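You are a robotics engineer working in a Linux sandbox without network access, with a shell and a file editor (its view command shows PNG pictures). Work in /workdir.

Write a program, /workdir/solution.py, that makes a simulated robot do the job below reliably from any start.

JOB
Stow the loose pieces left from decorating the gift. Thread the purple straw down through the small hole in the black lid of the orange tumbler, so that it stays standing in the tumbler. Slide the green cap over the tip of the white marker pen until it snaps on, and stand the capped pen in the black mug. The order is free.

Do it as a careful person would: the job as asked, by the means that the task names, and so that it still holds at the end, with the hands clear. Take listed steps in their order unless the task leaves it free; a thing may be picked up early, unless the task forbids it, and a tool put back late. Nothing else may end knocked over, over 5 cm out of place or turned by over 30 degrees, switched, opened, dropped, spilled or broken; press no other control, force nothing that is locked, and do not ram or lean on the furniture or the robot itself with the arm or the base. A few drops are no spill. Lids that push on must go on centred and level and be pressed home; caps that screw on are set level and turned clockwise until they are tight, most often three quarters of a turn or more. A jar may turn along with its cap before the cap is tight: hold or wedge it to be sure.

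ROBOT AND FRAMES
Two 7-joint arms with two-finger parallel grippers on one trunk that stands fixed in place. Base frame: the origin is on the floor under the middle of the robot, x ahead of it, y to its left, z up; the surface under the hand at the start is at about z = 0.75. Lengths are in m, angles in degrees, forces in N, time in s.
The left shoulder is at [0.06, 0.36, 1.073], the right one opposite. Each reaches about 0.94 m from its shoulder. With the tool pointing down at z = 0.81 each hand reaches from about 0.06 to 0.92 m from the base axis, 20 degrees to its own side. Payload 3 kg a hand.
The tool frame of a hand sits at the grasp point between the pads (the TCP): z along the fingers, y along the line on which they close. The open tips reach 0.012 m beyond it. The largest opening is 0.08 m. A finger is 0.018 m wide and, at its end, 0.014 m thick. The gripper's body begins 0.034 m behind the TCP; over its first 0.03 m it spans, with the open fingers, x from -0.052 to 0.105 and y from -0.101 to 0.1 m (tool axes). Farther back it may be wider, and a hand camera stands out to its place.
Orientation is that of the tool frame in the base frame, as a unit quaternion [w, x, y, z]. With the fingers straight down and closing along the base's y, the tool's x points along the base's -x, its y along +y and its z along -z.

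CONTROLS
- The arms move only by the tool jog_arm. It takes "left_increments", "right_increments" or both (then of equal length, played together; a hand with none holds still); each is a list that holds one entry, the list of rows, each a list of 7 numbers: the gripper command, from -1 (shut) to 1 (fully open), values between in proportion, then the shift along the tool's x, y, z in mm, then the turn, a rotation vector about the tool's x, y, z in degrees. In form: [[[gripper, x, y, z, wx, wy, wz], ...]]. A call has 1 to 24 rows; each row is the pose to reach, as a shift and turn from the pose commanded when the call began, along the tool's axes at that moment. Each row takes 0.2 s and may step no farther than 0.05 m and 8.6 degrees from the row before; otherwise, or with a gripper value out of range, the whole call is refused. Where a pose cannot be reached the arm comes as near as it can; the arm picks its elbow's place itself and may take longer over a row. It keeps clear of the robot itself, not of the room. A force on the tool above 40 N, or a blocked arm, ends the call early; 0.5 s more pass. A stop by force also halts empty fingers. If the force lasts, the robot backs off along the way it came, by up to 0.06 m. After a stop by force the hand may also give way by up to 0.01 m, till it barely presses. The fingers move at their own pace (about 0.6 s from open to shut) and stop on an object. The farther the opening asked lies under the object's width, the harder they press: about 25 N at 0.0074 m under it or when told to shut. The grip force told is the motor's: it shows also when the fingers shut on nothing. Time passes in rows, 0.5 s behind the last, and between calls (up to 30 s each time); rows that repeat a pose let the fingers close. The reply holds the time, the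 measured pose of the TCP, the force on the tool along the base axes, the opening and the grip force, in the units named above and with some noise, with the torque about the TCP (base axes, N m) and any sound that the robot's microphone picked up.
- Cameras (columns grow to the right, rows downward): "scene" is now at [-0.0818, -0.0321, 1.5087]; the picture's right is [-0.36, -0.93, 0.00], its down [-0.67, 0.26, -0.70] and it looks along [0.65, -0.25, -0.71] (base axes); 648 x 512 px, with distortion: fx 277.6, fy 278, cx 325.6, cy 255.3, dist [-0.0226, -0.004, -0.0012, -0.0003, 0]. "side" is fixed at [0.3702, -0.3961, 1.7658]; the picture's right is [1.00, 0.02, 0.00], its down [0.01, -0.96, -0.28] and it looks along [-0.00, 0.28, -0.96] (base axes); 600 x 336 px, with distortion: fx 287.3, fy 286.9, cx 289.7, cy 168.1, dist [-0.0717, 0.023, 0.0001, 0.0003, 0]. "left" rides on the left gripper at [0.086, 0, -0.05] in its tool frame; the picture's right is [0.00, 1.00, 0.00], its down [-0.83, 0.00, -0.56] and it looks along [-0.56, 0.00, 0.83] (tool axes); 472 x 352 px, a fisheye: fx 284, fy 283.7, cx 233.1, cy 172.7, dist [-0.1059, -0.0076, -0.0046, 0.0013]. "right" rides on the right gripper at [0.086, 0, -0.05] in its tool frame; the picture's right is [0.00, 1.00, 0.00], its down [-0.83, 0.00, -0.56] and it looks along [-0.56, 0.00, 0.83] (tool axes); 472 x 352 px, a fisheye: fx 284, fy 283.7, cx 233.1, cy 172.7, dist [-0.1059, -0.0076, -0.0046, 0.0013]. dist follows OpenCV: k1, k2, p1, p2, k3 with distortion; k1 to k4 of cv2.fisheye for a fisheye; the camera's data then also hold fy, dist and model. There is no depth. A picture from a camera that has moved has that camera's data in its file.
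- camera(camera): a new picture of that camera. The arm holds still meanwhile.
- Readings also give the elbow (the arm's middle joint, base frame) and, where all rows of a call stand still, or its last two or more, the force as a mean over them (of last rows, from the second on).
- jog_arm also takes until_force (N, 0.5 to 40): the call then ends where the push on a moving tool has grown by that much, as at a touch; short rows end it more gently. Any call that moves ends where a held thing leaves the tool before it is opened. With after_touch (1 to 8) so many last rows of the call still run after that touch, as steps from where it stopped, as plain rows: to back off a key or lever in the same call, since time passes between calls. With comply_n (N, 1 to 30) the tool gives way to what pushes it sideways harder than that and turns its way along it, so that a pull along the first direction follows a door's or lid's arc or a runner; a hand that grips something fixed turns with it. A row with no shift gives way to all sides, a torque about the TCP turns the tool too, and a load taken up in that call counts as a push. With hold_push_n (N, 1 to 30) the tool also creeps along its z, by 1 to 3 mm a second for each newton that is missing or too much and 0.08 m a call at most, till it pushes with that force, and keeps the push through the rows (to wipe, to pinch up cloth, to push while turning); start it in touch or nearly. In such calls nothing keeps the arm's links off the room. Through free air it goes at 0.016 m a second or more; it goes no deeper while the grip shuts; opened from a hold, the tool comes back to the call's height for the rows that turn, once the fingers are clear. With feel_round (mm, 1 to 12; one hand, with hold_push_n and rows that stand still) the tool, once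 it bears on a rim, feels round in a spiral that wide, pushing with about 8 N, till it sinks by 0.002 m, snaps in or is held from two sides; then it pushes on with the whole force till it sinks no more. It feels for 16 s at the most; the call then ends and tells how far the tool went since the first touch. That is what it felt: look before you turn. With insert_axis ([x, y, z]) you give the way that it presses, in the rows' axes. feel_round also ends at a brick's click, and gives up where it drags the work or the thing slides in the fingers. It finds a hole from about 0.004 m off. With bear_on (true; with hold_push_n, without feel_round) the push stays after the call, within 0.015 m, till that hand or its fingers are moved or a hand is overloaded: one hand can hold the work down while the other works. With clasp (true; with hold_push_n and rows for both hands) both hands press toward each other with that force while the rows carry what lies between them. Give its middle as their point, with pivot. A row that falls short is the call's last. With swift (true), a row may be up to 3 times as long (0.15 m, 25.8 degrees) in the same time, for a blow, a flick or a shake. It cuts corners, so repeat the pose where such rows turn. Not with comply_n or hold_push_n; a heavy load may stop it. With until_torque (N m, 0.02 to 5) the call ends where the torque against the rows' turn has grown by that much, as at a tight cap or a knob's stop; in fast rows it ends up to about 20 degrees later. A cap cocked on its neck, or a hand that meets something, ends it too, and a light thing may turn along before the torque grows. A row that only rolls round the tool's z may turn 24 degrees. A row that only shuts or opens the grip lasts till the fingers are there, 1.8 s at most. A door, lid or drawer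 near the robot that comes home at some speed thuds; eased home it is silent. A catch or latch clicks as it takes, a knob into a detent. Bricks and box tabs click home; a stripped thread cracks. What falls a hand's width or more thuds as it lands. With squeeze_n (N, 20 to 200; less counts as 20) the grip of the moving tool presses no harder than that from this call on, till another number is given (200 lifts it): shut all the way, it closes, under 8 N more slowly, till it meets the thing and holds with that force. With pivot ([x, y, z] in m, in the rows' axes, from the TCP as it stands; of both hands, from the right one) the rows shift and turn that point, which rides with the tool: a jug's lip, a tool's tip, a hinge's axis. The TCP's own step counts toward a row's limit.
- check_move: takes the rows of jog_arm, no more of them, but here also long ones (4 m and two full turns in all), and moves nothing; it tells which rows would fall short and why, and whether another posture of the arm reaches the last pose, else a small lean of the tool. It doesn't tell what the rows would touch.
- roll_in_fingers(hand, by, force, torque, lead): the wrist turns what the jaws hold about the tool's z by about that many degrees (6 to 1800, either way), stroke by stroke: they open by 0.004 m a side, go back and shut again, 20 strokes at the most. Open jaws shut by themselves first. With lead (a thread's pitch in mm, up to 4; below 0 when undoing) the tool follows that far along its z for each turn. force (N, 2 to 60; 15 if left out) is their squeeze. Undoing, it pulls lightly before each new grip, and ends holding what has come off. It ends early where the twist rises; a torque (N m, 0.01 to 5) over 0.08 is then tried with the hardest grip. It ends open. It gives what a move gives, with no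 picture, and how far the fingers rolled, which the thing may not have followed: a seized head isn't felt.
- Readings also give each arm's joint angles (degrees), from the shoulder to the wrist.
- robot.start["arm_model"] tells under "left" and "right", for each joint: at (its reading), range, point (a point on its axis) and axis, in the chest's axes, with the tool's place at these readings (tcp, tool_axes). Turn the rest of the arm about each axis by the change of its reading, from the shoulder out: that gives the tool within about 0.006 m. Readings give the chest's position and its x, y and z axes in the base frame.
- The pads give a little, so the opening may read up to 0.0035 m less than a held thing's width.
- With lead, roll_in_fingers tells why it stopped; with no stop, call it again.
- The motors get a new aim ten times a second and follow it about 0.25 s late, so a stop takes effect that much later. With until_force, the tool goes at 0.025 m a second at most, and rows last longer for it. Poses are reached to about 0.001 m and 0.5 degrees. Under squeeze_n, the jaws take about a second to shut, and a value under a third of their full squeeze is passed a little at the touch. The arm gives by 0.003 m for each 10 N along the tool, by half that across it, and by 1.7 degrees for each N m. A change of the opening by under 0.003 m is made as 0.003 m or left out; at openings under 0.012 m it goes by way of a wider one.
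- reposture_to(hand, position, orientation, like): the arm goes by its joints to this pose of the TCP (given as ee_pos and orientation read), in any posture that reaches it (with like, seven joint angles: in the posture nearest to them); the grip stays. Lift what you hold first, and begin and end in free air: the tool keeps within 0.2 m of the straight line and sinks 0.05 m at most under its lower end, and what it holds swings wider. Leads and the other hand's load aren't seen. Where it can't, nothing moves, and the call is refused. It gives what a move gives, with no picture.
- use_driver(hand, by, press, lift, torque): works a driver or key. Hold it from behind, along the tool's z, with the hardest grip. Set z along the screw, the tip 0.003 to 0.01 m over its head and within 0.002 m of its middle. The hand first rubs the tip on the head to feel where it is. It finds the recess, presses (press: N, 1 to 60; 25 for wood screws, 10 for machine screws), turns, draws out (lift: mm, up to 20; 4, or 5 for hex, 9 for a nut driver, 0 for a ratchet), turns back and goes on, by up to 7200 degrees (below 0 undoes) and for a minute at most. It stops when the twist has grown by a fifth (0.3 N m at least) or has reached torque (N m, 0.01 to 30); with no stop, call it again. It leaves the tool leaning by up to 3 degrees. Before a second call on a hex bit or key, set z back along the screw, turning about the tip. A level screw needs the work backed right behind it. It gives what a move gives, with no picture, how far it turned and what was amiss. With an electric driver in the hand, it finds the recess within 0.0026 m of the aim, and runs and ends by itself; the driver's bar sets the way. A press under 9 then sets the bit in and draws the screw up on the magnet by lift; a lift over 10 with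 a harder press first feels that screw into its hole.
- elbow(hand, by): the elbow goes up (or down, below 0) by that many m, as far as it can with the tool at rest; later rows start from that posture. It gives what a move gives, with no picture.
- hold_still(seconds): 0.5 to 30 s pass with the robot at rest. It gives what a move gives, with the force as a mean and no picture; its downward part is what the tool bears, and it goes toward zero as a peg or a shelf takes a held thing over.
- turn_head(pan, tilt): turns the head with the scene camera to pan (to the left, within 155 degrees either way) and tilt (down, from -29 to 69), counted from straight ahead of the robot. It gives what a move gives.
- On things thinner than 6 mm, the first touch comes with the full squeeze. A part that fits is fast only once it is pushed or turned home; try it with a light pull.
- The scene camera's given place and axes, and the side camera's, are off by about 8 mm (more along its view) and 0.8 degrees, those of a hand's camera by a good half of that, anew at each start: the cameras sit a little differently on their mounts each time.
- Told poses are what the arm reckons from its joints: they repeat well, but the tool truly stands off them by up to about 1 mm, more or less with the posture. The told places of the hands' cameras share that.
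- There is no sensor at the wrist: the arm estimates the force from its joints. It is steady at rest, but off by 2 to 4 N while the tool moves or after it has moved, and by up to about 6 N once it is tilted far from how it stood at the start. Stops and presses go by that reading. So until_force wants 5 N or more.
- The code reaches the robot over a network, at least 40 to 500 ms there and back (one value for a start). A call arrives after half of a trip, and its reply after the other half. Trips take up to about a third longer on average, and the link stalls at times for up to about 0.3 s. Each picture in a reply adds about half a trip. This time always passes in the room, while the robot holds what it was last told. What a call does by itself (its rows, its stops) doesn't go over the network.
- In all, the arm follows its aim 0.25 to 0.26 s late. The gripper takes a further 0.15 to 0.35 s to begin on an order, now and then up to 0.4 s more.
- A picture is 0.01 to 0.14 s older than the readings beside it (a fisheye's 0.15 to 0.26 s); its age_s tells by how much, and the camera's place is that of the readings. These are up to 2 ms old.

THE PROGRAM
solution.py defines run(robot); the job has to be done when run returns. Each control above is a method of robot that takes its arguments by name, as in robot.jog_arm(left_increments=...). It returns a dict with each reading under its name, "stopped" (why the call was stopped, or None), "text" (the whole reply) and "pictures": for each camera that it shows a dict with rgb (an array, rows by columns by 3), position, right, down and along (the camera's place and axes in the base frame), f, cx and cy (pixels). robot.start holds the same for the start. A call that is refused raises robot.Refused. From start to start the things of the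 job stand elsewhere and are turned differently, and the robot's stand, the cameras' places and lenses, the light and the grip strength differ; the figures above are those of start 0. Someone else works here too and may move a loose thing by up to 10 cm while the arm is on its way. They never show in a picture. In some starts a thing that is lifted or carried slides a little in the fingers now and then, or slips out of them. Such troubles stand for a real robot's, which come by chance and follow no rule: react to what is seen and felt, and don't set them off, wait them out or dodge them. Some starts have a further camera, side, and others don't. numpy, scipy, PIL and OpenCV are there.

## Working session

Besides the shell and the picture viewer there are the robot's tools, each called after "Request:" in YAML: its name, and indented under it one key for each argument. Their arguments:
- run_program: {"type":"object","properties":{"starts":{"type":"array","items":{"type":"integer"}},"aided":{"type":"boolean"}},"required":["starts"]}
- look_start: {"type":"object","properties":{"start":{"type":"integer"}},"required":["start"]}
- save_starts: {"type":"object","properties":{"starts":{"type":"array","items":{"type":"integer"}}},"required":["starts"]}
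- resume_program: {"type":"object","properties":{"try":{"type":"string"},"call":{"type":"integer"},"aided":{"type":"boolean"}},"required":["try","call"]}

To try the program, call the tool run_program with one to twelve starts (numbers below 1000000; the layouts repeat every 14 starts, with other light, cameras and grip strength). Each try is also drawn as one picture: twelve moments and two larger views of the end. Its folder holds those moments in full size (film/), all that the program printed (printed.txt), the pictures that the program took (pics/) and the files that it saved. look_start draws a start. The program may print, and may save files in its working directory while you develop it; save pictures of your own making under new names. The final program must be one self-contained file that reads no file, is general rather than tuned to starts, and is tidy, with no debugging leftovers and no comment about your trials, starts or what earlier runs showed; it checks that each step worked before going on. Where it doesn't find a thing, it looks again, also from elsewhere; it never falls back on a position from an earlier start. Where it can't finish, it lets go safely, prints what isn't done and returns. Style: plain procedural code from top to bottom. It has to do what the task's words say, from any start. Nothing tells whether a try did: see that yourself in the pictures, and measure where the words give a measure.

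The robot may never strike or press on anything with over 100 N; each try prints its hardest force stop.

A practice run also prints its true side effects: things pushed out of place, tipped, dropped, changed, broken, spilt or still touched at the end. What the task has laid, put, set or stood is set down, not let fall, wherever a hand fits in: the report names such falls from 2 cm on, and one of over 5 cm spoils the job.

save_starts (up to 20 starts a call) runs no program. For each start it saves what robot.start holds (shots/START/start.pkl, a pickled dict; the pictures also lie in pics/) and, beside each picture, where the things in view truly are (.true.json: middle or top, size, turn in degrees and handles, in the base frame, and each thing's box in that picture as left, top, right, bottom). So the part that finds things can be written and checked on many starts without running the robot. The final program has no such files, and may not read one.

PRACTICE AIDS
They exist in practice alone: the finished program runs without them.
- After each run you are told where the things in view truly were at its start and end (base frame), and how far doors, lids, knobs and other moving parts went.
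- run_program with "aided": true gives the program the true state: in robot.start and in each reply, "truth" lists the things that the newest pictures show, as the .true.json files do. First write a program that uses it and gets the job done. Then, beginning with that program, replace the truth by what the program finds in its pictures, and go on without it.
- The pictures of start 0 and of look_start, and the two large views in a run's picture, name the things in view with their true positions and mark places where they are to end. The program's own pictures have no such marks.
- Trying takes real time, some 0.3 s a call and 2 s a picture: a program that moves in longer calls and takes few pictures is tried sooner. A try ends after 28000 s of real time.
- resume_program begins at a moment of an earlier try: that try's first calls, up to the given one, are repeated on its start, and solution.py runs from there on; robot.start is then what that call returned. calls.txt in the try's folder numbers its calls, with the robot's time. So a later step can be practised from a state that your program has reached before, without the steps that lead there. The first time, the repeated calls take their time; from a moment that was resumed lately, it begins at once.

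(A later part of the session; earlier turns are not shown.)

```bash
cd /workdir && cat src/60_grasp.py
```

```text
# ------------------------------------------------- picking up and laying down

def length_of(thing):
    return SHAPES[thing["name"]][-1][1]


def reversed_rod(thing):
    return {**thing, "origin": point_on(thing, length_of(thing)), "axis": -thing["axis"]}


def placed(thing, position, frame):
    """A thing that is given in a tool's axes, in the base frame."""
    return {**thing, "origin": position + frame @ thing["origin"], "axis": frame @ thing["axis"]}


def between_pads(hand, thing):
    """The thing with the play that the hand's flat pads leave it."""
    position, frame = tool_pose(hand)
    return {**thing, "play": (position, frame, [0.005, 0.001, 0.005, 0.015, 0.06, 0.015]),
            "gripped": (position - thing["origin"]) @ thing["axis"]}


def in_hand(hand):
    return between_pads(hand, placed(state["held"][hand], *tool_pose(hand)))


def note_held(hand, thing):
    position, frame = tool_pose(hand)
    state["held"][hand] = {"name": thing["name"], "origin": frame.T @ (thing["origin"] - position),
                           "axis": frame.T @ thing["axis"]}


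def note_gripped(hand, thing):
    """Notes a thing that the jaws have just shut on, and so drawn into their middle plane."""
    note_held(hand, thing)
    held = state["held"][hand]
    if abs(held["axis"][1]) < 0.9:
        distance = -held["origin"] @ held["axis"]
        axis = unit(held["axis"] * [1, 0, 1])
        held.update(origin=point_on(held, distance) * [1, 0, 1] - distance * axis, axis=axis)


def well_held(hand):
    """Whether the job can go on from the way that the thing sits in this hand."""
    held = state["held"][hand]
    if hand == "left":
        return held["name"] in ("cap", "capped pen") and held["axis"][2] > 0.93
    return held["axis"][0] > 0.93 and abs(held["origin"] @ held["axis"] + GRIP[held["name"]]) < GRIP_PLAY[held["name"]]


def obstruction(points, thing=None):
    """For each group of points, a cost for those that no recent picture shows before bare cloth or the thing."""
    doubtful = points[..., 0] > state["edge"] + 0.04
    for shot in state["views"]:
        clear = shot["clear"].copy()
        if thing:
            line = project(shot, point_on(thing, np.linspace(0, length_of(thing), 12)[:, None]))
            width = 2 * (SHAPES[thing["name"]][0][2] + 0.006) / pixel_size(shot, middle_of(thing))[0]
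            cv2.polylines(clear, [np.int32(line[line[:, 0] > -100])], False, 1.0, int(width) + 1)
        doubtful[doubtful] = sample(clear, project(shot, points[doubtful])) < 0.5
    return 3 * np.sqrt(doubtful.sum(axis=-1))


def gripper_points(position, frame):
    """Points in the lower part of a gripper and its camera, with a little room to spare."""
    levels = (-0.031, -0.045, -0.06, -0.09)
    body = [(x, y, z) for x in np.linspace(-0.036, 0.036, 9) for y in np.linspace(-0.11, 0.11, 23) for z in levels]
    profile = [(x, z) for x in (-0.055, -0.045) for z in levels]
    profile += [(x, z - 0.4 * (0.11 - x)) for x in np.linspace(0.06, 0.12, 7) for z in (-0.04, -0.055, -0.08)]
    fittings = [(x, y, z) for x, z in profile for y in np.linspace(-0.028, 0.028, 7)]
    fingers = [(x, side * y, 0.003) for x in (-0.01, 0, 0.01) for y in (0.018, 0.026, 0.033) for side in (1, -1)]
    return position + np.array(body + fittings + fingers) @ frame.T


def strain(hand, position, frame):
    """0 for a pose that suits the arm, more toward the ends of its reach and of the last joint's turn."""
    arm = position - 0.21 * frame[:, 2] - SHOULDER[hand]
    reach = np.hypot(arm[0], arm[1])
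    joint = SIDE[hand] * (wrist_yaw(hand, position, frame)[1] - 180 - bearing(arm))
    overturn = max(joint - 119, -209 - joint)
    return (30 * (ramp(reach, 0.315, 0.295) + ramp(reach, 0.76, 0.8) + ramp(overturn, 37, 47))
            + ramp(reach, 0.37, 0.31) + 2 * ramp(reach, 0.7, 0.78) + ramp(overturn, -20, 30))


def crowding(hand, position, frame, body):
    """A cost for a pose in which hand or wrist meets the mug or the tumbler, or has met something before."""
    cost = sum(10 for there, axes in state["blocked"]
               if np.linalg.norm(position - there) < 0.02 and np.abs(np.sum(frame * axes, axis=0)).min() > 0.975)
    for name, radius in (("mug", 0.039), ("lid", 0.049)):
        if name in state["seen"]:
            top = state["seen"][name]
            depth = np.minimum(radius - level_distance(body, top), top[2] - body[:, 2])
            cost += 30 * ramp(depth.max(), 0.0, 0.01)
    flange = position - 0.21 * frame[:, 2]
    if "lid" in state["seen"] and flange[2] < LID_TOP + 0.06:
        wrist = flange + 0.088 * unit(across(SHOULDER[hand] - flange, frame[:, 2]))
        gaps = level_distance(np.array([(position + flange) / 2, flange, wrist]), state["seen"]["lid"])
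        cost += 40 * ramp(np.min(gaps - [0.1, 0.1, 0.14]), 0.01, -0.02)
    return cost


def effort(poses, thing=None):
    """For each (hand, position, frame): 0 if it is easy, more where the arm strains or something is in the way."""
    bodies = np.array([gripper_points(*pose[1:]) for pose in poses])
    return obstruction(bodies, thing) + [strain(*pose) + crowding(*pose, body) for pose, body in zip(poses, bodies)]


def skimming(point, frame):
    """The TCP's position over this point at which the fingertips just clear the table."""
    return point * [1, 1, 0] + (TABLE + 0.0011 + np.abs(frame[2]) @ [0.009, 0, 0.012]) * UP


def working_grasps(thing):
    """The grasps that the job can go on from, each as (cost, hand, position, frame, thing)."""
    name = thing["name"]
    if thing["axis"][2] < -0.9:
        return [(abs(yaw - 180) / 90, "left", point_on(thing, CAP_GRIP), down_frame(yaw), thing)
                for yaw in range(0, 360, 15)]
    if name == "straw":
        options = [(0, way, 0, down_frame(bearing(way["axis"]), -7)) for way in (thing, reversed_rod(thing))]
    else:
        options = [((askew / 13) ** 2 + 100 * shift, thing, shift, down_frame(bearing(thing["axis"]) + askew))
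                   for askew in range(-24, 25, 8) for shift in ((0, 0.008) if name == "pen" else (0,))]
    return [(cost, "right", skimming(point_on(way, GRIP[name] + shift), frame), frame, way)
            for cost, way, shift, frame in options]


def passing_grasps(thing):
    """Grasps that only serve to carry the thing to a better place. Some lean, to get in beside what stands near."""
    if thing["axis"][2] < -0.9:
        return [(DETOUR + pitch / 10, hand, point_on(thing, CAP_GRIP), down_frame(yaw, pitch), thing)
                for hand in HANDS for yaw in range(0, 360, 20) for pitch in (0, LEAN)]
    end, yaw = PEN_SHOULDER if thing["name"] == "pen" else length_of(thing), bearing(thing["axis"])
    options = [((turn / 13) ** 2 + pitch / 10 + 20 * abs(distance - end / 2),
                point_on(thing, distance), yaw + way + turn, pitch)
               for distance in np.linspace(0.01, end - 0.01, 7) for way in (0, 180) for turn in (-32, -16, 0, 16, 32)
               for pitch in ((0,) if thing["name"] == "straw" else (0, LEAN))]
    if thing["name"] == "cap":
        options += [(5, middle_of(thing) - 0.007 * heading(yaw + way), yaw + way, LEAN) for way in (90, 270)]
    return [(DETOUR + cost, hand, skimming(point, down_frame(*angles)), down_frame(*angles), thing)
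            for hand in HANDS for cost, point, *angles in options]


def come_down(robot, hand, position):
    """Comes down slowly till it is there or touches something. Returns how far above the position it ended."""
    glide(robot, hand, position, step=0.005, until_force=7)
    return tool_pose(hand)[0][2] - position[2]


def first_in_reach(robot, poses, costs):
    """The index of the cheapest (hand, position, frame) that its arm can get to, with the other hand out of the way."""
    for index in np.argsort(costs)[:25]:
        hand, position, frame = poses[index]
        if costs[index] < 40:
            park(robot, OTHER[hand], position[1])
            if in_reach(robot, hand, position, frame):
                return index
    raise RuntimeError("there is no room for the hand")


def mouth_sorted(shot, cap):
    """A lying cap with its axis toward its mouth, which shows as a dark hole in the end that has it."""
    near = cap if (shot["place"] - middle_of(cap)) @ cap["axis"] > 0 else reversed_rod(cap)
    line = point_on(near, CAP_LENGTH) + np.array([[-0.007], [-0.002], [0.002], [0.007]]) * np.cross(UP, near["axis"])
    green = sample(shot["rgb"][..., 1], project(shot, line))
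    dprint("mouth", green)
    return {**(near if green[1:3].mean() < 0.8 * green[::3].min() else reversed_rod(near)), "sorted": True}


def pick_up(robot, thing):
    """Takes the thing by the easiest grasp. Returns the hand and whether the job can go on from that grasp."""
    working = working_grasps(thing)
    grasps = working + passing_grasps(thing)
    poses = [grasp[1:4] for grasp in grasps]
    costs = effort(poses, thing) + [cost + 100 * holding(hand) for cost, hand, *_ in grasps]
    choice = first_in_reach(robot, poses, costs)
    _, hand, position, frame, thing = grasps[choice]
    dprint("grasp", thing["name"], hand, choice, len(working), position, bearing(frame[:, 0]), costs[choice], np.round(costs[:len(working)], 1))

    by_ends = abs(thing["axis"] @ frame[:, 1]) > 0.9
    width = length_of(thing) if by_ends else 2 * SHAPES[thing["name"]][0][2]
    opening = max(width + 0.015, 0.036)
    state["grip"][hand] = opening / 0.04 - 1
    move(robot, hand, [position[0], position[1], TRAVEL_HEIGHT], frame)
    move(robot, hand, position + 0.085 * UP, step=0.025)
    shot = look_at_table(robot, hand)
    closer, = refine([shot], [on_table(thing)], (24, 12, 6, 3))
    dprint("closer", middle_of(closer) - middle_of(thing), closer["shares"])
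    expect(closer["shares"][0] > 0.45, f"the {thing['name']} has been moved")
    standing = thing["axis"][2] < -0.9
    if thing["name"] == "cap" and not standing and "sorted" not in thing:
        closer = mouth_sorted(shot, closer)
        if closer["axis"] @ thing["axis"] < 0:
            rise(robot, hand)
            return pick_up(robot, closer)
    turn = turn_onto(thing["axis"], closer["axis"])
    turn = turn_matrix(Rotation.from_matrix(turn).as_rotvec() * UP)
    position = (closer["origin"] + turn @ (position - thing["origin"])) * [1, 1, 0] + position[2] * UP
    frame = turn @ frame

    move(robot, hand, position + 0.075 * UP, frame)
    if come_down(robot, hand, position) > 0.003:
        state["blocked"].append((position, frame))
        raise RuntimeError(f"something is in the way to the {thing['name']}")
    set_gap(robot, hand, 0)
    note_gripped(hand, closer)
    if abs(finger_gap(hand) - width + 0.001) > 0.003:
        set_gap(robot, hand, opening)
    expect(holding(hand), f"the fingers missed the {thing['name']}")
    rise(robot, hand)
    return hand, choice < len(working)


def resting_pose(held):
    """The pitch and the height of the TCP at which a held thing lies or stands on the table."""
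    pitch = np.clip((np.degrees(np.arctan2(held["axis"][2], held["axis"][0])) + 32) % 90 - 32, -10, 36)
    pitch = LEAN if abs(held["axis"][1]) > 0.9 else pitch
    frame = down_frame(0, pitch)
    belly = SHAPES[held["name"]][0][2] * np.linalg.norm(across(held["axis"], frame[2]))
    hanging = belly - min(frame[2] @ point_on(held, end) for end in (0, length_of(held)))
    return pitch, max(TABLE + hanging, skimming(UP, frame)[2])


def lay_down(robot, hand):
    """Sets the held thing down on bare cloth, where and how it is easy to take up again."""
    held = state["held"][hand]
    pitch, height = resting_pose(held)
    here, facing = state["aim"][hand]
    poses = [(hand, np.array([state["edge"] + x, y, height]), down_frame(yaw, pitch))
             for x in (0.08, 0.13, 0.18) for y in np.arange(-0.45, 0.46, 0.05) for yaw in range(0, 360, 30)
             if abs(y - np.clip(here[1], -0.3, 0.3)) < 0.3]
    places = np.array([position for _, position, _ in poses])
    laid = [placed(held, *pose[1:]) for pose in poses]
    lines = np.array([point_on(thing, np.linspace(-0.04, length_of(held) + 0.04, 20)[:, None]) for thing in laid])
    lines = lines * [1, 1, 0] + (TABLE + 0.012) * UP
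    costs = effort(poses) + [angle_between(frame[:, 0], facing[:, 0]) / 180 for _, _, frame in poses]
    costs += 5 * level_distance(places, here)
    if "lid" in state["seen"]:
        costs += 8 * ramp(level_distance(places, state["seen"]["lid"]), 0.27, 0.2)
    costs += 30 * ramp(lines[..., 0].min(axis=1) - state["edge"], 0.06, 0.0)
    costs += 2 * obstruction(np.hstack([lines + 0.02 * heading(way) for way in (0, 90, 180, 270)]))
    again = [grasp for thing in laid for grasp in sorted(working_grasps(thing), key=lambda grasp: grasp[0])[:2]]
    costs += (effort([grasp[1:4] for grasp in again]) + [grasp[0] for grasp in again]).reshape(-1, 2).min(axis=1)
    _, position, frame = poses[first_in_reach(robot, poses, costs - costs.min())]
    dprint("lay", held, position, bearing(frame[:, 0]), costs.min())

    rise(robot, hand)
    move(robot, hand, [position[0], position[1], state["aim"][hand][0][2]], frame)
    move(robot, hand, position + 0.09 * UP, step=0.025)
    if come_down(robot, hand, position) > 0.015 and holding(hand):
        state["blocked"].append((position, frame))
        raise RuntimeError(f"something is in the way of the {held['name']}")
    state["seen"][held["name"]] = middle_of(in_hand(hand))
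    set_gap(robot, hand, max(finger_gap(hand) + 0.015, 0.036))
    rise(robot, hand)
    set_gap(robot, hand, 0)
    expect(not holding(hand), f"the {held['name']} clings to a finger")
    state["grip"][hand] = 0.0
    park(robot, hand)


def take_stock(robot, names, afresh):
    """Looks over the table for the named things, and lays down what the job can't go on with, or all if afresh."""
    survey(robot, names)
    for hand in HANDS:
        if holding(hand) and (afresh or state["held"][hand]["name"] not in names or not well_held(hand)):
            lay_down(robot, hand)


def mouth_is_forward(robot):
    """Checks from close by which way round the right hand has the cap."""
    note_held("right", mouth_sorted(look(robot, "right"), in_hand("right")))
    return state["held"]["right"]["axis"][0] > 0


def fetch(robot, hand, name):
    """Gets the named thing into a grasp that the job can go on from, by way of a better place if need be."""
    for _ in range(4):
        taker, ready = pick_up(robot, find(robot, hand, name))
        if ready and (name != "cap" or taker == "left" or mouth_is_forward(robot)):
            return
        lay_down(robot, taker)
    raise RuntimeError(f"the {name} can't be gripped as it has to be")


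def track(shots, hand):
    """A rough search for the held thing, in case it has slid or swung between the pads."""
    thing = in_hand(hand)
    pivot, frame, _ = thing["play"]
    shape = [(0.0, 0.06, 0.004, "purple")] if thing["name"] == "straw" else SHAPES[thing["name"]]
    grid = np.meshgrid(np.arange(-45.0, 46), [-1.2, 0, 1.2], 0.003 * np.arange(-10, 11), 0.004 * np.arange(-2, 3))
    swing, skew, slide, shift = (values.reshape(-1, 1) for values in grid)
    sideways = np.cross(frame[:, 1], thing["axis"])
    turns = Rotation.from_rotvec(swing * frame[:, 1] + skew * sideways, degrees=True)
    origins = pivot + turns.apply(thing["origin"] - pivot + slide * thing["axis"] + shift * sideways)
    axes = turns.apply(thing["axis"])
    scores = sum(likeness(shot, shape, origins, axes) for shot in shots)
    best = np.argmax(scores - (np.abs(swing) / 400 + np.abs(skew) / 50 + 3 * np.abs(slide) + 6 * np.abs(shift))[:, 0])
    return between_pads(hand, {**thing, "origin": origins[best], "axis": axes[best]})


def sight_held(shot, hand):
    """How the hand's own camera sees the held thing: where it was, unless another pose fits clearly better."""
    kept, = refine([shot], [in_hand(hand)], (12, 6, 3))
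    found, = refine([shot], [track([shot], hand)], (24, 12, 6, 3))
    dprint("sight", hand, kept["shares"], found["shares"], np.linalg.norm(kept["origin"] - found["origin"]))
    thing = found if found["shares"][0] > kept["shares"][0] + 0.05 else kept
    expect(thing["shares"][0] > 0.3, f"the {thing['name']} can't be made out in the fingers")
    note_held(hand, thing)


def measure_held(robot):
    """Looks with both hands' cameras at how the things sit in the fingers."""
    shots = {hand: look(robot, hand) for hand in HANDS}
    holders = [hand for hand in HANDS if holding(hand)]
    expect(holders, "nothing is left in the fingers")
    for hand in holders:
        sight_held(shots[hand], hand)
    for hand, thing in zip(holders, refine(list(shots.values()), [in_hand(hand) for hand in holders], (16, 8, 4, 3))):
        note_held(hand, thing)
        dprint("held", hand, state["held"][hand], thing["shares"])


def steer(robot, hand, distance, place, direction=None, step=0.004, **options):
    """Brings the point at this distance along the held thing to a place, and the thing's axis to a direction."""
    thing, position = in_hand(hand), tool_pose(hand)[0]
    askew = direction is not None and angle_between(thing["axis"], direction) > 0.7
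    turn = turn_onto(thing["axis"], direction) if askew else np.eye(3)
    shift = place - turn @ (point_on(thing, distance) - position) - position
    aim = state["aim"][hand]
    stopped = glide(robot, hand, aim[0] + shift, turn @ aim[1], step, **options)
    expect(holding(hand), f"the {thing['name']} slipped out")
    return stopped


def line_up(robot, hand, distance, place, direction):
    """Steers till the arm's own readings put the point on the line through place along direction."""
    for _ in range(4):
        if np.linalg.norm(across(point_on(in_hand(hand), distance) - place, direction)) < 0.0004:
            break
        steer(robot, hand, distance, place, until_force=7)
```

```bash
cd /workdir && cat src/70_pen.py src/80_straw.py src/90_run.py
```

```text
# ----------------------------------------------------------------- the pen

def hold_out(robot, way):
    """The right hand holds its thing out toward the left one, slanting upward, beside the tumbler."""
    lid, height = state["seen"]["lid"], 0.2 if way > 0 else 0.23
    place = np.array([np.clip(lid[0] - 0.02, 0.39, 0.47), np.clip(lid[1] + 0.2, 0.1, 0.3), TABLE + height])
    frame = frame_of([0, 1, -1], way * SLANT)
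    park(robot, "left", place[1])
    rise(robot, "right")
    move(robot, "right", place + 0.03 * UP, frame)
    move(robot, "right", place, turn_onto(frame @ state["held"]["right"]["axis"], way * SLANT) @ frame)
    move(robot, "left", place + 0.19 * SLANT, frame_of(-SLANT, [-1, 0, 0]))


def bring_cap(robot, distance, step=0.004, **options):
    """Puts the cap's mouth on the pen's axis, at this distance from the pen's tail."""
    pen = in_hand("right")
    stopped = steer(robot, "left", CAP_LENGTH, point_on(pen, distance), -pen["axis"], step, **options)
    expect(holding("right"), "the pen slipped out")
    return stopped


def mouth_offset():
    """Where the cap's mouth is: how far along the pen, and how far off its axis."""
    pen = in_hand("right")
    offset = point_on(in_hand("left"), CAP_LENGTH) - pen["origin"]
    return offset @ pen["axis"], np.linalg.norm(across(offset, pen["axis"]))


def slide_cap_on(robot):
    """Both hands' cameras watch the joint, from two sides, while the cap goes over the nib and the neck."""
    expect(holding("left"), "the cap slipped out")
    hold_out(robot, 1)
    measure_held(robot)
    expect(well_held("left") and well_held("right"), "a part has slid too far in the fingers")
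    bring_cap(robot, PEN_TIP + 0.02, step=0.015)
    bring_cap(robot, PEN_TIP + 0.005, until_force=8)
    measure_held(robot)
    dprint("mouth", mouth_offset())
    bring_cap(robot, PEN_TIP + 0.003, until_force=8)
    for trial in range(9):
        bring_cap(robot, PEN_NECK + 0.003, until_force=8)
        measure_held(robot)
        dprint("mouth", mouth_offset())
        if mouth_offset()[1] < 0.0015:
            pen = in_hand("right")
            aside = 0.0007 * (trial > 2) * turn_matrix(2.4 * trial * pen["axis"]) @ unit(np.cross(UP, pen["axis"]))
            line_up(robot, "left", CAP_LENGTH, point_on(pen, PEN_NECK + 0.002) + aside, pen["axis"])
            steer(robot, "left", CAP_LENGTH, point_on(pen, PEN_SHOULDER) + aside, step=0.002, until_force=8)
            dprint("pushed", mouth_offset())
            if mouth_offset()[0] < PEN_NECK - 0.01:
                state["capped"] = True
                return
    raise RuntimeError("the cap won't go over the pen's neck")


def snapped():
    return "snap" in state["heard"]


def press_cap_home(robot):
    """Pushes the cap on in short steps till it is heard to snap."""
    for force in (14, 14, 14, 18, 22, 26, 30):
        if not snapped():
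            farther = state["aim"]["left"][0] + 0.003 * in_hand("left")["axis"]
            glide(robot, "left", farther, step=0.001, until_force=force)
            expect(holding("left") and holding("right"), "a part slipped out")
    expect(snapped(), "the cap didn't snap on")


def leave_pen_to_left_hand(robot):
    state["held"]["left"]["name"] = "capped pen" if state["capped"] else "cap"
    set_gap(robot, "right", 0.04)
    back_off(robot, "right", 0.07)
    park(robot, "right")


def hand_over(robot):
    """The left hand takes the cap, with or without the pen in it, end on from the right hand."""
    state["grip"]["left"] = 0.034 / 0.04 - 1
    hold_out(robot, -1)
    for distance in (-0.06, -0.02):
        measure_held(robot)
        expect(well_held("right"), "the cap has slid too far in the fingers")
        thing = in_hand("right")
        move(robot, "left", point_on(thing, distance), frame_of(thing["axis"], [-1, 0, 0]), step=0.015)
    measure_held(robot)
    thing = in_hand("right")
    move(robot, "left", point_on(thing, -0.015), frame_of(thing["axis"], [-1, 0, 0]))
    move(robot, "left", point_on(thing, CAP_GRIP), step=0.004, until_force=8)
    set_gap(robot, "left", 0)
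    note_gripped("left", thing)
    if finger_gap("left") < 0.014:
        set_gap(robot, "left", 0.034)
    expect(holding("left"), "the left hand missed the cap")
    if state["capped"]:
        press_cap_home(robot)
    leave_pen_to_left_hand(robot)


def take_cap(robot):
    """A standing cap is taken from above; one that lies is picked up by the right hand and passed on."""
    if holding("right") and state["held"]["right"]["name"] == "pen":
        lay_down(robot, "right")
    if not holding("right"):
        fetch(robot, "left", "capped pen" if state["capped"] else "cap")
    if holding("right"):
        hand_over(robot)


def stands_in(shot, name, foot, radius, tilt):
    """How well a shot shows the named thing's top, with its foot within radius of a place and leaning up to tilt."""
    grid = np.meshgrid(np.linspace(0, radius, 4), range(0, 360, 30), np.linspace(0, tilt, 14), range(0, 360, 8))
    off, off_way, lean, lean_way = (values.ravel() for values in grid)
    axes = heading(lean_way) * np.sin(np.radians(lean))[:, None] + UP * np.cos(np.radians(lean))[:, None]
    tops = foot + off[:, None] * heading(off_way) + axes * SHAPES[name][-1][1]
    _, _, width, colour = SHAPES[name][0]
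    return likeness(shot, [(0.0, 0.04, width, colour)], tops, -axes).max()


def pen_is_in_mug(robot):
    mug = state["seen"]["mug"]
    scores = []
    for aside in (0.07, -0.07):
        shot = hover(robot, "left", mug + [0, aside, 0], 0.38)
        scores.append(stands_in(shot, "capped pen", mug * [1, 1, 0] + MUG_FLOOR * UP, 0.028, 36))
    dprint("in mug", scores)
    return min(scores) > 0.7


def stand_pen_in_mug(robot):
    """Lowers the pen to the mug's floor, opens, and leaves sideways so that the pen can't come along."""
    for _ in range(5):
        mug = state["seen"]["mug"]
        poses = [("left", mug + 0.038 * UP, down_frame(yaw)) for yaw in (180, 160, 200, 135, 225, 110, 250)]
        frame = poses[np.argmin(effort(poses) + 0.5 * np.arange(len(poses)))][2]
        move(robot, "left", mug + 0.15 * UP, frame, step=0.03)
        shot = look(robot, "left")
        sight_held(shot, "left")
        match = spot(shot, "mug")
        dprint("mug", match.get("origin"), match["rating"], state["held"]["left"])
        if match["rating"] < 0.35:
            find(robot, "left", "mug")
            continue
        state["seen"]["mug"] = match["origin"]
        if np.linalg.norm(match["origin"] - mug) < 0.015:
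            break
    else:
        raise RuntimeError("the mug doesn't stay in view")
    centre = state["seen"]["mug"] * [1, 1, 0]
    steer(robot, "left", CAPPED_LENGTH, centre + (MUG_RIM + 0.015) * UP, -UP)
    touched = steer(robot, "left", CAPPED_LENGTH, centre + (MUG_FLOOR - 0.008) * UP, step=0.005, until_force=7)
    dprint("tail", point_on(in_hand("left"), CAPPED_LENGTH), touched)
    tail = point_on(in_hand("left"), CAPPED_LENGTH)
    expect(touched and tail[2] < MUG_FLOOR + 0.012, "the pen didn't reach the mug's floor")
    mug, = refine([look(robot, "left")], [as_last_seen("mug")], (12, 6, 3))
    dprint("around", mug["shares"], mug["origin"] - state["seen"]["mug"])
    expect(mug["shares"][0] > 0.25, "the mug is no longer round the pen")
    set_gap(robot, "left", 0.06)
    position, frame = state["aim"]["left"]
    move(robot, "left", position + 0.065 * frame[:, 0], step=0.008)
    rise(robot, "left")


def stow_pen(robot, afresh):
    take_stock(robot, ["lid", "mug"] + (["capped pen"] if state["capped"] else ["cap", "pen"]), afresh)
    for name in ("lid", "mug"):
        if name not in state["seen"]:
            find(robot, "left", name)
    if not holding("left"):
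        if snapped() and not holding("right") and pen_is_in_mug(robot):
            return
        take_cap(robot)
    if not snapped():
        if not holding("right"):
            fetch(robot, "right", "pen")
        slide_cap_on(robot)
        press_cap_home(robot)
        leave_pen_to_left_hand(robot)
    stand_pen_in_mug(robot)
    expect(pen_is_in_mug(robot), "the pen isn't in the mug")


# --------------------------------------------------------------- the straw

def view_lid(robot, way):
    """The left hand's camera looks at the lid from this side, from above and well clear of the straw."""
    hole = state["seen"]["lid"]
    glide(robot, "left", *viewing_pose(hole + 0.02 * UP, hole + 0.18 * UP + 0.21 * heading(way)))
    return look(robot, "left")


def straw_is_in_tumbler(robot, ways):
    scores = []
    for way in ways:
        shot = view_lid(robot, way)
        lid = spot(shot, "lid")
        foot = lid["origin"] * [1, 1, 0] + TUMBLER_FLOOR * UP if lid["rating"] > 0.4 else None
        scores.append(0 if foot is None else stands_in(shot, "straw", foot, 0.004, 3))
    dprint("in tumbler", scores)
    return min(scores) > 0.6


def hold_straw_upright(robot):
    """Carries the straw over the tumbler, hanging from the level right hand. Returns the way that the hand points."""
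    hole = state["seen"]["lid"]
    yaw = next((yaw for yaw in (90, 105) if level_distance(hole - 0.22 * heading(yaw), SHOULDER["right"]) > 0.31), 120)
    park(robot, "left")
    rise(robot, "right")
    move(robot, "right", [max(hole[0], 0.42), hole[1] - 0.28, travel_height("right")], down_frame(yaw))
    move(robot, "right", hole - 0.15 * heading(yaw) + 0.25 * UP, down_frame(yaw, 83))
    steer(robot, "right", 0.0, hole + 0.035 * UP, UP, step=0.025)
    return yaw


def measure_straw(shots):
    """Fits the straw and the lid together in both shots. Returns how far the tip is from over the hole."""
    lid = max((spot(shot, "lid") for shot in shots), key=lambda match: match["rating"])
    expect(lid["rating"] > 0.4, "the lid isn't in view")
    straw, lid = refine(shots, [track(shots, "right"), on_table(lid)], (10, 5, 3, 3))
    dprint("straw", straw["origin"], straw["axis"], straw["shares"], "lid", lid["origin"], lid["shares"], lid["rating"])
    state["seen"]["lid"] = lid["origin"]
    expect(straw["shares"].min() > 0.15, "the straw isn't in view")
    note_held("right", straw)
    return level_distance(straw["origin"], lid["origin"])


def thread_straw(robot, ways):
    """Lines the tip up over the hole from two sides, and goes down once it is seen to have gone in."""
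    for _ in range(8):
        ways.reverse()
        off = measure_straw([view_lid(robot, way) for way in ways])
        hole, straw = state["seen"]["lid"], in_hand("right")
        if off > 0.002 or angle_between(straw["axis"], UP) > 1.2 or straw["origin"][2] > hole[2] + 0.015:
            if off > 0.008:
                steer(robot, "right", 0.0, hole + 0.025 * UP, UP, step=0.01)
            steer(robot, "right", 0.0, hole + 0.009 * UP, UP, until_force=7)
            continue
        steer(robot, "right", 0.0, hole + 0.004 * UP, step=0.002, until_force=7)
        line_up(robot, "right", 0.0, hole + 0.004 * UP, UP)
        dprint("tip", in_hand("right")["origin"] - hole)
        blocked = steer(robot, "right", 0.0, hole - 0.014 * UP, step=0.0015, until_force=6)
        if not blocked and straw_passes_hole(robot):
            return
        steer(robot, "right", 0.0, in_hand("right")["origin"] * [1, 1, 0] + (hole[2] + 0.012) * UP)
    raise RuntimeError("the straw won't go into the hole")


def straw_passes_hole(robot):
    shot = look(robot, "left")
    hole = state["seen"]["lid"]
    straw, lid = refine([shot], [in_hand("right"), as_last_seen("lid")], (12, 6, 3))
    crossing = point_on(straw, (hole[2] - straw["origin"][2]) / straw["axis"][2])
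    sideways = unit(np.cross(UP, hole - shot["place"]))
    dprint("passes", (crossing - lid["origin"]) @ sideways, lid["origin"] - hole, straw["shares"], lid["shares"])
    return (straw["shares"][0] > 0.12 and lid["shares"][0] > 0.4 and abs((crossing - lid["origin"]) @ sideways) < 0.003
            and np.linalg.norm(lid["origin"] - hole) < 0.01)


def lower_straw(robot):
    """Down to the tumbler's floor, or as far as the gripper stays clear of the lid; then the hand opens and leaves."""
    hole = state["seen"]["lid"] * [1, 1, 0]
    steer(robot, "right", 0.0, hole + (LID_TOP - 0.08) * UP, step=0.005, until_force=7)
    expect(straw_passes_hole(robot), "the straw is not in the hole")
    lowest = in_hand("right")["origin"][2] - (tool_pose("right")[0][2] - LID_TOP - 0.031)
    steer(robot, "right", 0.0, hole + max(TUMBLER_FLOOR, lowest) * UP, step=0.005, until_force=7)
    dprint("bottom", in_hand("right")["origin"], lowest)
    expect(in_hand("right")["origin"][2] < TUMBLER_FLOOR + 0.04, "the straw is stuck")
    set_gap(robot, "right", 0.024)
    back_off(robot, "right", 0.07)
    rise(robot, "right", TABLE + 0.3)


def stow_straw(robot, afresh):
    ways = [70, 130]
    take_stock(robot, ["lid", "straw"], afresh)
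    if not holding("right"):
        find(robot, "left", "lid")
        if state["carried"] and straw_is_in_tumbler(robot, ways):
            return
        fetch(robot, "right", "straw")
    state["carried"] = True
    yaw = hold_straw_upright(robot)
    ways = [yaw - 20, yaw + 40]
    thread_straw(robot, ways)
    lower_straw(robot)
    expect(straw_is_in_tumbler(robot, ways[::-1]), "the straw doesn't stand in the tumbler")


# ----------------------------------------------------------------- the job

def regroup(robot):
    """After a setback: notes what was lost, takes the hands apart, and lifts them straight up."""
    state["reading"] = robot.hold_still(seconds=1)
    for hand in HANDS:
        if state["grip"][hand] == -1 and not holding(hand):
            state["seen"][state["held"][hand]["name"]] = tool_pose(hand)[0]
            set_gap(robot, hand, 0.04)
    together = np.linalg.norm(tool_pose("left")[0] - tool_pose("right")[0]) < 0.2
    if together and holding("left") and state["capped"] and snapped():
        leave_pen_to_left_hand(robot)
    elif together and not (holding("right") and state["held"]["right"]["name"] == "straw"):
        state["capped"] = state["capped"] and not holding("left")
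        back_off(robot, "left", 0.08)
    if holding("right") and state["held"]["right"]["name"] == "straw" and abs(in_hand("right")["axis"][2]) > 0.8:
        rise(robot, "right", TABLE + 0.45)
    for hand in HANDS:
        rise(robot, hand, TABLE + 0.3)
    for hand in sorted(HANDS, key=lambda which: -SIDE[which] * state["aim"][which][0][1]):
        park(robot, hand)


def attempt(step, *arguments):
    """Runs a step. Returns what went wrong, if anything did."""
    try:
        step(*arguments)
    except Exception as trouble:
        dprint(_tb.format_exc() if not isinstance(trouble, RuntimeError) else "")
        print("Setback:", trouble)
        return repr(trouble)
    return None


def keep_trying(robot, step, tries):
    """Runs a step till it goes through. It starts with empty hands, and again after the same setback twice running."""
    earlier = trouble = None
    for _ in range(tries):
        earlier, trouble = trouble, attempt(step, robot, trouble == earlier)
        if not trouble:
            return True
        if attempt(regroup, robot):
            attempt(regroup, robot)
    return False


def withdraw(robot, afresh):
    """Leaves both hands empty, high up and to their own sides."""
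    if any(holding(hand) for hand in HANDS):
        take_stock(robot, [], afresh)
    for hand in HANDS:
        rise(robot, hand, TABLE + 0.3)
        park(robot, hand)


def run(robot):
    state.update(reading=robot.start, heard="", views=[], blocked=[], seen={}, held={}, edge=0.25,
                 capped=False, carried=False,
                 grip={hand: 1.0 for hand in HANDS}, mount={hand: np.zeros(6) for hand in HANDS})
    state["aim"] = {hand: tool_pose(hand) for hand in HANDS}
    for hand in HANDS:
        attempt(calibrate, robot, hand)
    if not keep_trying(robot, stow_pen, TRIES):
        print("Not done: the capped pen is not in the mug")
    if not keep_trying(robot, stow_straw, TRIES):
        print("Not done: the straw is not in the tumbler")
    if not keep_trying(robot, withdraw, 3):
        print("Not done: the hands are not empty and clear")
```

```bash
cd /workdir && cat src/40_vision.py src/50_search.py
```

```text
# ------------------------------------------------------------------ vision

def ramp(value, low, high):
    return np.clip((value - low) / (high - low), 0, 1)


def colour_maps(rgb):
    """For each colour, how much every pixel looks like it, from 0 to 1."""
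    red, green, blue = np.moveaxis(cv2.GaussianBlur(rgb, (0, 0), 0.7), 2, 0)
    bright = np.maximum(np.maximum(red, green), blue)
    least = np.minimum(np.minimum(red, green), blue)
    scale = bright + 15
    hue = green / (red + 1)
    yellow = ramp((np.minimum(red, green) - blue) / scale, 0.25, 0.45) * ramp(hue, 0.58, 0.7) * ramp(hue, 1.2, 1.05)
    lit = green > 0.5 * np.average(green, weights=yellow + 1e-6)
    return {"bare": np.maximum(yellow * ramp(bright, 40, 70), ramp(least, 215, 240)),
            "clear": cv2.dilate(cv2.erode(np.float32(lit & (yellow > 0.5)), np.ones((11, 11))), np.ones((9, 9))),
            "finger": 1 - yellow,
            "green": ramp((green - red) / scale, 0.0, 0.25) * ramp((green - blue) / scale, 0.03, 0.2),
            "purple": ramp((np.minimum(red, blue) - green) / (scale + 25), -0.02, 0.16),
            "orange": ramp((red - blue) / scale, 0.5, 0.7) * ramp(hue, 0.68, 0.56) * ramp(bright, 60, 100),
            "white": ramp((bright - least) / scale, 0.6, 0.35) * ramp(bright, 45, 80) * ramp(hue, 1.25, 1.1),
            "black": ramp(bright, 130, 70) * ramp(bright - least, 75, 45)}


def shot_of(picture):
    rgb = picture["rgb"].astype(np.float32)
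    return {"place": np.array(picture["position"], float),
            "axes": np.column_stack([picture["right"], picture["down"], picture["along"]]),
            "focal": np.array([picture["f"], picture["fy"]]), "centre": np.array([picture["cx"], picture["cy"]]),
            "bend": np.r_[picture["dist"][::-1], 1.0], "rgb": rgb, **colour_maps(rgb)}


def project(shot, points):
    """Column and row of each point in the fisheye picture; far outside it for what the lens can't see."""
    local = (points - shot["place"]) @ shot["axes"]
    radius = np.hypot(local[..., 0], local[..., 1]) + 1e-12
    angle = np.arctan2(radius, local[..., 2])
    pixels = local[..., :2] * (angle * np.polyval(shot["bend"], angle ** 2) / radius)[..., None]
    return np.where((angle < 1.0)[..., None], pixels * shot["focal"] + shot["centre"], -100.0)


def sample(image, pixels):
    return map_coordinates(image, [pixels[..., 1], pixels[..., 0]], order=1)


def colour_at(shot, colour, points):
    return sample(shot[colour], project(shot, points))


def pixel_size(shot, points):
    return np.linalg.norm(points - shot["place"], axis=-1, keepdims=True) / shot["focal"][0]


def likeness(shot, shape, origins, axes, on_cloth=False):
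    """How well the picture shows the shape in each of these poses, from 0 to 1."""
    view = unit(origins + axes * (shape[0][0] + shape[-1][1]) / 2 - shot["place"])
    side = unit(np.cross(axes, view))[:, None]
    margin = 0.002 + 2 * pixel_size(shot, origins)
    scores = []
    for start, end, radius, colour in shape:
        if end - start > 0.005:
            count = int(np.clip((end - start) / 0.006, 1, 12))
            line = origins[:, None] + np.linspace(start, end, 2 * count + 1)[1::2, None] * axes[:, None]
            flanks = line + np.array([1, -1])[:, None, None, None] * side * (radius + margin[:, None])
            apart = colour_at(shot, "bare", flanks) if on_cloth else 1 - colour_at(shot, colour, flanks)
            scores.append(np.mean(colour_at(shot, colour, line) * (0.2 + 0.4 * apart.sum(axis=0)), axis=1))
    score = (np.mean(scores, axis=0) + np.min(scores, axis=0)) / 2
    slant = np.abs(np.sum(axes * view, axis=-1, keepdims=True))
    for way, level, (_, _, radius, colour) in ((-1, shape[0][0], shape[0]), (1, shape[-1][1], shape[-1])):
        beyond = level + way * (radius * slant + margin) / np.sqrt(1.01 - slant ** 2)
        score = score * (1 - 0.25 * colour_at(shot, colour, origins + axes * beyond))
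    return score


def outline(shot, thing):
    """Points on the thing's edges as the camera sees it, with their outward directions and inner colours.

    Of a held thing, the stretch that lies between the pads is left out."""
    shape, origin, axis = SHAPES[thing["name"]], thing["origin"], thing["axis"]
    eye = shot["place"] - origin
    toward = unit(across(eye, axis))
    side = np.cross(axis, toward)
    radii = [0.0] + [piece[2] for piece in shape] + [0.0]
    points, outward, colours = [], [], []
    for index, (start, end, radius, colour) in enumerate(shape):
        near = min(radius / (eye @ toward), 0.9)
        levels = np.linspace(start, end, int(min((end - start) / 0.003, 30)) + 2)[1:-1]
        levels = levels[np.abs(levels - thing.get("gripped", np.inf)) > 0.016]
        for sign in (1, -1):
            normal = near * toward + sign * np.sqrt(1 - near ** 2) * side
            points.append(origin + levels[:, None] * axis + radius * normal)
            outward.append(np.tile(normal, (len(levels), 1)))
            colours += [colour] * len(levels)
        for way, level, neighbour in ((-1, start, radii[index]), (1, end, radii[index + 2])):
            step = neighbour < radius - 0.001
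            if step or (colour == "green" and neighbour < radius + 0.001):
                first = 0.15 + (np.arcsin(neighbour / radius) if step else 0)
                half = np.linspace(first, 1.1 + 5 * radius, int(2 + 300 * radius))
                turns = np.r_[-half, half][:, None]
                face_seen = step and way * (eye @ axis - level) > 0
                spokes = np.sin(turns) * side + np.cos(turns) * (-toward if face_seen else toward)
                rim = origin + level * axis + radius * spokes
                normal = unit(np.cross(np.cross(axis, spokes), rim - shot["place"]))
                points.append(rim)
                outward.append(normal * np.sign(normal @ (way * axis))[:, None])
                colours += [colour] * len(rim)
    return np.vstack(points), np.vstack(outward), np.array(colours)


def find_edges(shot, points, outward, colours, reach):
    """Looks up to reach pixels to either side for where each colour ends. Gives the planes of sight and weights."""
    size = pixel_size(shot, points)
    steps = np.arange(-reach - 3, reach + 3.1, 0.5)
    pixels = project(shot, points[:, None] + (outward * size)[:, None] * steps[:, None])
    member = np.zeros(pixels.shape[:2])
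    for colour in set(colours):
        member[colours == colour] = sample(shot[colour], pixels[colours == colour])
    rgb = np.stack([sample(shot["rgb"][..., channel], pixels) for channel in range(3)], axis=-1)
    height, width = shot["rgb"].shape[:2]
    inside = np.all((pixels > 0) & (pixels < [width - 1, height - 1]), axis=-1)
    ending = np.clip(member[:, :-10] - member[:, 10:], 0, 1) * inside[:, :-10] * inside[:, 10:]
    slope = np.linalg.norm(rgb[:, 7:-3] - rgb[:, 3:-7], axis=-1)
    steps = steps[5:-5]
    best = np.argmax(ending * np.sqrt(slope) / (1 + (steps / (2 * reach)) ** 2), axis=1)
    close = np.abs(steps - steps[best, None]) < 1.6
    mass = np.clip(slope * close - 0.5 * np.max(slope * close, axis=1, keepdims=True), 0, None) + 1e-9 * close
    rays = unit(points + outward * size * (mass @ steps / mass.sum(axis=1))[:, None] - shot["place"])
    planes = unit(outward - np.sum(outward * rays, axis=1, keepdims=True) * rays) / size
    return planes @ shot["axes"], ramp(ending[np.arange(len(best)), best], 0.25, 0.6)


def fit(edges_of, spread, reaches):
    """Adjusts numbers, which are 0 give or take spread, till the edges that they imply lie on those in the pictures.

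    edges_of(numbers) lists (shot, points, outward, colours). Gives the numbers and, for each entry, the share
    of its points that found their edge."""
    spread = np.asarray(spread, float)
    numbers = np.zeros(len(spread))

    def misfit(trial):
        return np.concatenate([np.sum((points - shot["place"]) @ shot["axes"] * planes, axis=1)
                               for (shot, points, _, _), (planes, _) in zip(edges_of(trial), marks)])

    for reach in reaches:
        marks = [find_edges(*edges, reach) for edges in edges_of(numbers)]
        trust = np.concatenate([weights for _, weights in marks])
        slopes = np.column_stack([(misfit(numbers + nudge) - misfit(numbers - nudge)) * 50
                                  for nudge in np.diag(spread / 100)])
        errors, change = misfit(numbers), np.zeros(len(spread))
        for tolerance in np.geomspace(reach, max(reach / 6, 0.6), 8):
            weighted = slopes.T * trust / (1 + ((errors + slopes @ change) / tolerance) ** 2) ** 2
            change = -np.linalg.solve(weighted @ slopes + 2 * np.eye(len(spread)),
                                      weighted @ errors + 2 * numbers / spread)
        numbers = numbers + change * spread
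    agree = trust * (np.abs(misfit(numbers)) < 1.5)
    return numbers, [part.mean() for part in np.split(agree, np.cumsum([len(weights) for _, weights in marks])[:-1])]


def remounted(shot, numbers):
    """The shot with its camera shifted and turned along its own axes."""
    axes = shot["axes"]
    return {**shot, "place": shot["place"] + axes @ numbers[:3], "axes": axes @ turn_matrix(numbers[3:])}


def refine(shots, things, reaches=(16, 8, 4, 3)):
    """Fits things to the edges in the shots. Each thing tells its play: a pivot, axes and how far it may be off.

    The things come back in their new poses, with the share of their outline that each shot bears out."""
    def posed(numbers):
        for thing, own in zip(things, numbers.reshape(-1, 6)):
            pivot, frame, _ = thing["play"]
            turn = turn_matrix(frame @ own[3:])
            origin = pivot + frame @ own[:3] + turn @ (thing["origin"] - pivot)
            yield {**thing, "origin": origin, "axis": turn @ thing["axis"]}

    def edges_of(numbers):
        cameras = [remounted(shot, own) for shot, own in zip(shots, numbers.reshape(-1, 6)[len(things):])]
        return [(shot, *outline(shot, thing)) for thing in posed(numbers) for shot in cameras]

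    slack = [0.001] * 3 + [0.004] * 3 if len(shots) > 1 else [1e-5] * 6
    spread = np.concatenate([thing["play"][2] for thing in things] + [slack] * len(shots))
    numbers, shares = fit(edges_of, spread, reaches)
    return [{**thing, "shares": own} for thing, own in zip(posed(numbers), np.reshape(shares, (len(things), -1)))]


def point_on(thing, distance):
    return thing["origin"] + distance * thing["axis"]


def middle_of(thing):
    shape = SHAPES[thing["name"]]
    return point_on(thing, (shape[0][0] + shape[-1][1]) / 2)


def on_table(thing):
    """The thing with the play of one that can only slide and turn on the table."""
    return {**thing, "play": (middle_of(thing), np.eye(3), [0.008, 0.008, 0.0005, 0.001, 0.001, 0.08])}


def as_last_seen(name):
    """The mug or the lid where it was last seen."""
    return on_table({"name": name, "origin": state["seen"][name], "axis": UP})


def look(robot, hand):
    return remounted(shot_of(robot.camera(camera=hand)["pictures"][hand]), state["mount"][hand])


def look_at_table(robot, hand):
    """A look that is also kept for judging where there is room."""
    state["views"].append(look(robot, hand))
    return state["views"][-1]


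def finger_outline(hand):
    """Points on the front, outer and slanting edges of both fingers, as outline gives them."""
    position, frame = tool_pose(hand)
    points, outward = [], []
    for start, end in (((0.001, 0.009), (0.014, 0.0094)), ((0.0149, 0.0075), (0.015, -0.005)),
                       ((0.0177, -0.0085), (0.0262, -0.0215))):
        y, z = np.linspace(start, end, 10).T
        for side in (1, -1):
            points.append(np.column_stack([np.full(10, 0.009), side * (finger_gap(hand) / 2 + y), z]))
            outward.append(np.tile(unit([0, side * (start[1] - end[1]), end[0] - start[0]]), (10, 1)))
    return position + np.vstack(points) @ frame.T, np.vstack(outward) @ frame.T, np.full(60, "finger")


def calibrate(robot, hand):
    """Finds how the hand's camera sits on its mount from where it sees the fingers against the cloth."""
    best = (0.0, np.zeros(6))
    for x, y in ((0.34, 0.42), (0.38, 0.32), (0.35, 0.52)):
        move(robot, hand, [x, SIDE[hand] * y, TRAVEL_HEIGHT], down_frame(180, 33))
        shot, edges = look(robot, hand), finger_outline(hand)
        spread = [0.005] * 3 + [0.007] * 3
        numbers, (share,) = fit(lambda own: [(remounted(shot, own), *edges)], spread, (30, 15, 6, 3, 3))
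        best = max(best, (share, numbers), key=lambda entry: entry[0])
        if share > 0.75:
            break
    state["mount"][hand] = best[1]


# --------------------------------------------- finding things on the table

def level_grid(height):
    x, y = np.meshgrid(np.arange(0.15, 0.85, 0.003), np.arange(-0.95, 0.95, 0.003))
    return np.stack([x, y, np.full_like(x, height)], axis=-1)


def seeds_for(shot, height, colour, window):
    """Level grid points in patches of the colour that are small beside the window and have bare cloth near."""
    grid = level_grid(height)
    pixels = project(shot, grid)
    own, bare = sample(shot[colour], pixels), sample(shot["bare"], pixels)
    size = (int(window / 0.003),) * 2
    return grid[(own > 0.4) & (cv2.blur(own, size) < 0.45) & (cv2.blur(bare, size) > 0.15)]


def rod_guesses(shot, name):
    """Scores, origins and axes for a rod that lies on the table, and for a cap also as it stands on its mouth."""
    shape = SHAPES[name]
    start, end, radius, colour = next(piece for piece in shape if piece[3] != "white")
    middle = (start + end) / 2
    seeds = seeds_for(shot, TABLE + radius, colour, 0.06)
    origins = [seeds - middle * axis for axis in heading(np.arange(0.0, 360, 3))]
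    axes = [np.tile(axis, (len(seeds), 1)) for axis in heading(np.arange(0.0, 360, 3))]
    if name == "cap":
        origins.append(seeds_for(shot, TABLE + middle, colour, 0.06) + middle * UP)
        axes.append(np.tile(-UP, (len(origins[-1]), 1)))
    scores = [likeness(shot, shape, *poses, on_cloth=True) for poses in zip(origins, axes)]
    return np.concatenate(scores), np.vstack(origins), np.vstack(axes)


def ring(shot, colour, centres, radius, drop=0.0):
    """The colour at 24 places round each centre."""
    return colour_at(shot, colour, centres[:, None] + radius * heading(np.arange(0.0, 360, 15)) - drop * UP)


def mug_guesses(shot):
    """The mug's mouth is a white disc with a black wall or handle beside it."""
    centres = seeds_for(shot, MUG_RIM, "white", 0.2)
    inside = np.min([ring(shot, "white", centres, radius).mean(axis=1) for radius in (0.02, 0.033)], axis=0)
    outside = (ring(shot, "white", centres, 0.044) * (1 - ring(shot, "black", centres, 0.044))).mean(axis=1)
    black = np.maximum(ring(shot, "black", centres, 0.055, 0.02), ring(shot, "black", centres, 0.039, 0.03))
    return inside * (1 - outside) * (0.3 + 0.7 * np.sort(black, axis=1)[:, -1]), centres, np.tile(UP, (len(centres), 1))


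def lid_guesses(shot):
    """The tumbler's lid is a black disc with orange below it."""
    centres = seeds_for(shot, LID_TOP, "black", 0.2)
    inside = np.min([ring(shot, "black", centres, radius).mean(axis=1) for radius in (0.025, 0.044)], axis=0)
    outside = np.minimum(ring(shot, "black", centres, 0.055), ring(shot, "black", centres, 0.055, 0.014)).mean(axis=1)
    orange = ramp(ring(shot, "orange", centres, 0.03, 0.1).mean(axis=1), 0, 0.25)
    return inside * (1 - outside) * (0.6 + 0.4 * orange), centres, np.tile(UP, (len(centres), 1))


def spot(shot, name):
    """The best match for the named thing in a shot, rated from 0 to 1 by its colours and its outline."""
    discs = {"mug": mug_guesses, "lid": lid_guesses}
    scores, origins, axes = discs[name](shot) if name in discs else rod_guesses(shot, name)
    middles = middle_of({"name": name, "origin": origins, "axis": axes})
    best = {"name": name, "rating": 0.0}
    for _ in range(4):
        if scores.max(initial=0) <= max(best["rating"], 0.25):
            break
        index = scores.argmax()
        thing, = refine([shot], [on_table({"name": name, "origin": origins[index], "axis": axes[index]})], (8, 4, 3))
        best = max(best, {**thing, "rating": scores[index] * thing["shares"][0]}, key=lambda match: match["rating"])
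        scores = scores * ((np.linalg.norm(middles - middles[index], axis=1) > 0.03) | (axes[:, 2] != axes[index, 2]))
    return best


def hover(robot, hand, target, height=0.33):
    """Looks down on a place with one hand's camera, after the other hand has made room."""
    if holding(hand) and state["held"][hand]["name"] == "capped pen":
        height = max(height, 0.45)
    park(robot, OTHER[hand], target[1])
    rise(robot, hand)
    eye = np.array([np.clip(target[0] - 0.06, 0.3, 0.43), np.clip(target[1], -0.8, 0.8), TABLE + height])
    move(robot, hand, *viewing_pose(np.array([max(target[0], eye[0] + 0.03), target[1], TABLE]), eye))
    return look_at_table(robot, hand)


def survey(robot, names):
    """Fresh looks from high up, for where the named things roughly are and where the table begins."""
    state["views"] = []
    for y in (0.5, 0.2):
        for hand in HANDS:
            eye = np.array([0.36, y * SIDE[hand], TABLE + 0.47])
            move(robot, hand, *viewing_pose(eye + [0.14, 0, -0.47], eye))
            look_at_table(robot, hand)
    for name in names:
        match = max((spot(shot, name) for shot in state["views"]), key=lambda found: found["rating"])
        if match["rating"] > 0.3:
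            state["seen"][name] = middle_of(match)
    grid = level_grid(TABLE)
    state["edge"] = np.percentile(grid[sum(colour_at(shot, "clear", grid) for shot in state["views"]) > 0.9][:, 0], 1)


def find(robot, hand, name):
    """Looks where the thing was last seen, then all over the table, till a view from close above shows it."""
    height, aside = {"lid": (0.47, [0.05, 0.15]), "mug": (0.36, [0, 0.09])}.get(name, (0.33, [0, 0]))
    last = state["seen"].get(name, np.array([0.42, 0.25 * SIDE[hand], TABLE]))[:2]
    sweep = [np.array([x, y]) for x in (0.36, 0.6) for y in np.arange(-0.75, 0.76, 0.25)]
    for place in [last, last + [0.08, 0.1]] + sorted(sweep, key=lambda other: np.linalg.norm(other - last)):
        for _ in range(2):
            looker = hand if SIDE[hand] * place[1] > (-0.2 if not holding(OTHER[hand]) else -0.25) else OTHER[hand]
            match = spot(hover(robot, looker, place + aside, height), name)
            if match["rating"] < 0.3:
                break
            if match["rating"] > 0.5 and np.linalg.norm(middle_of(match)[:2] - place) < 0.1:
                state["seen"][name] = middle_of(match)
                return match
            place = middle_of(match)[:2]
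    raise RuntimeError(f"the {name} is nowhere to be seen")
```

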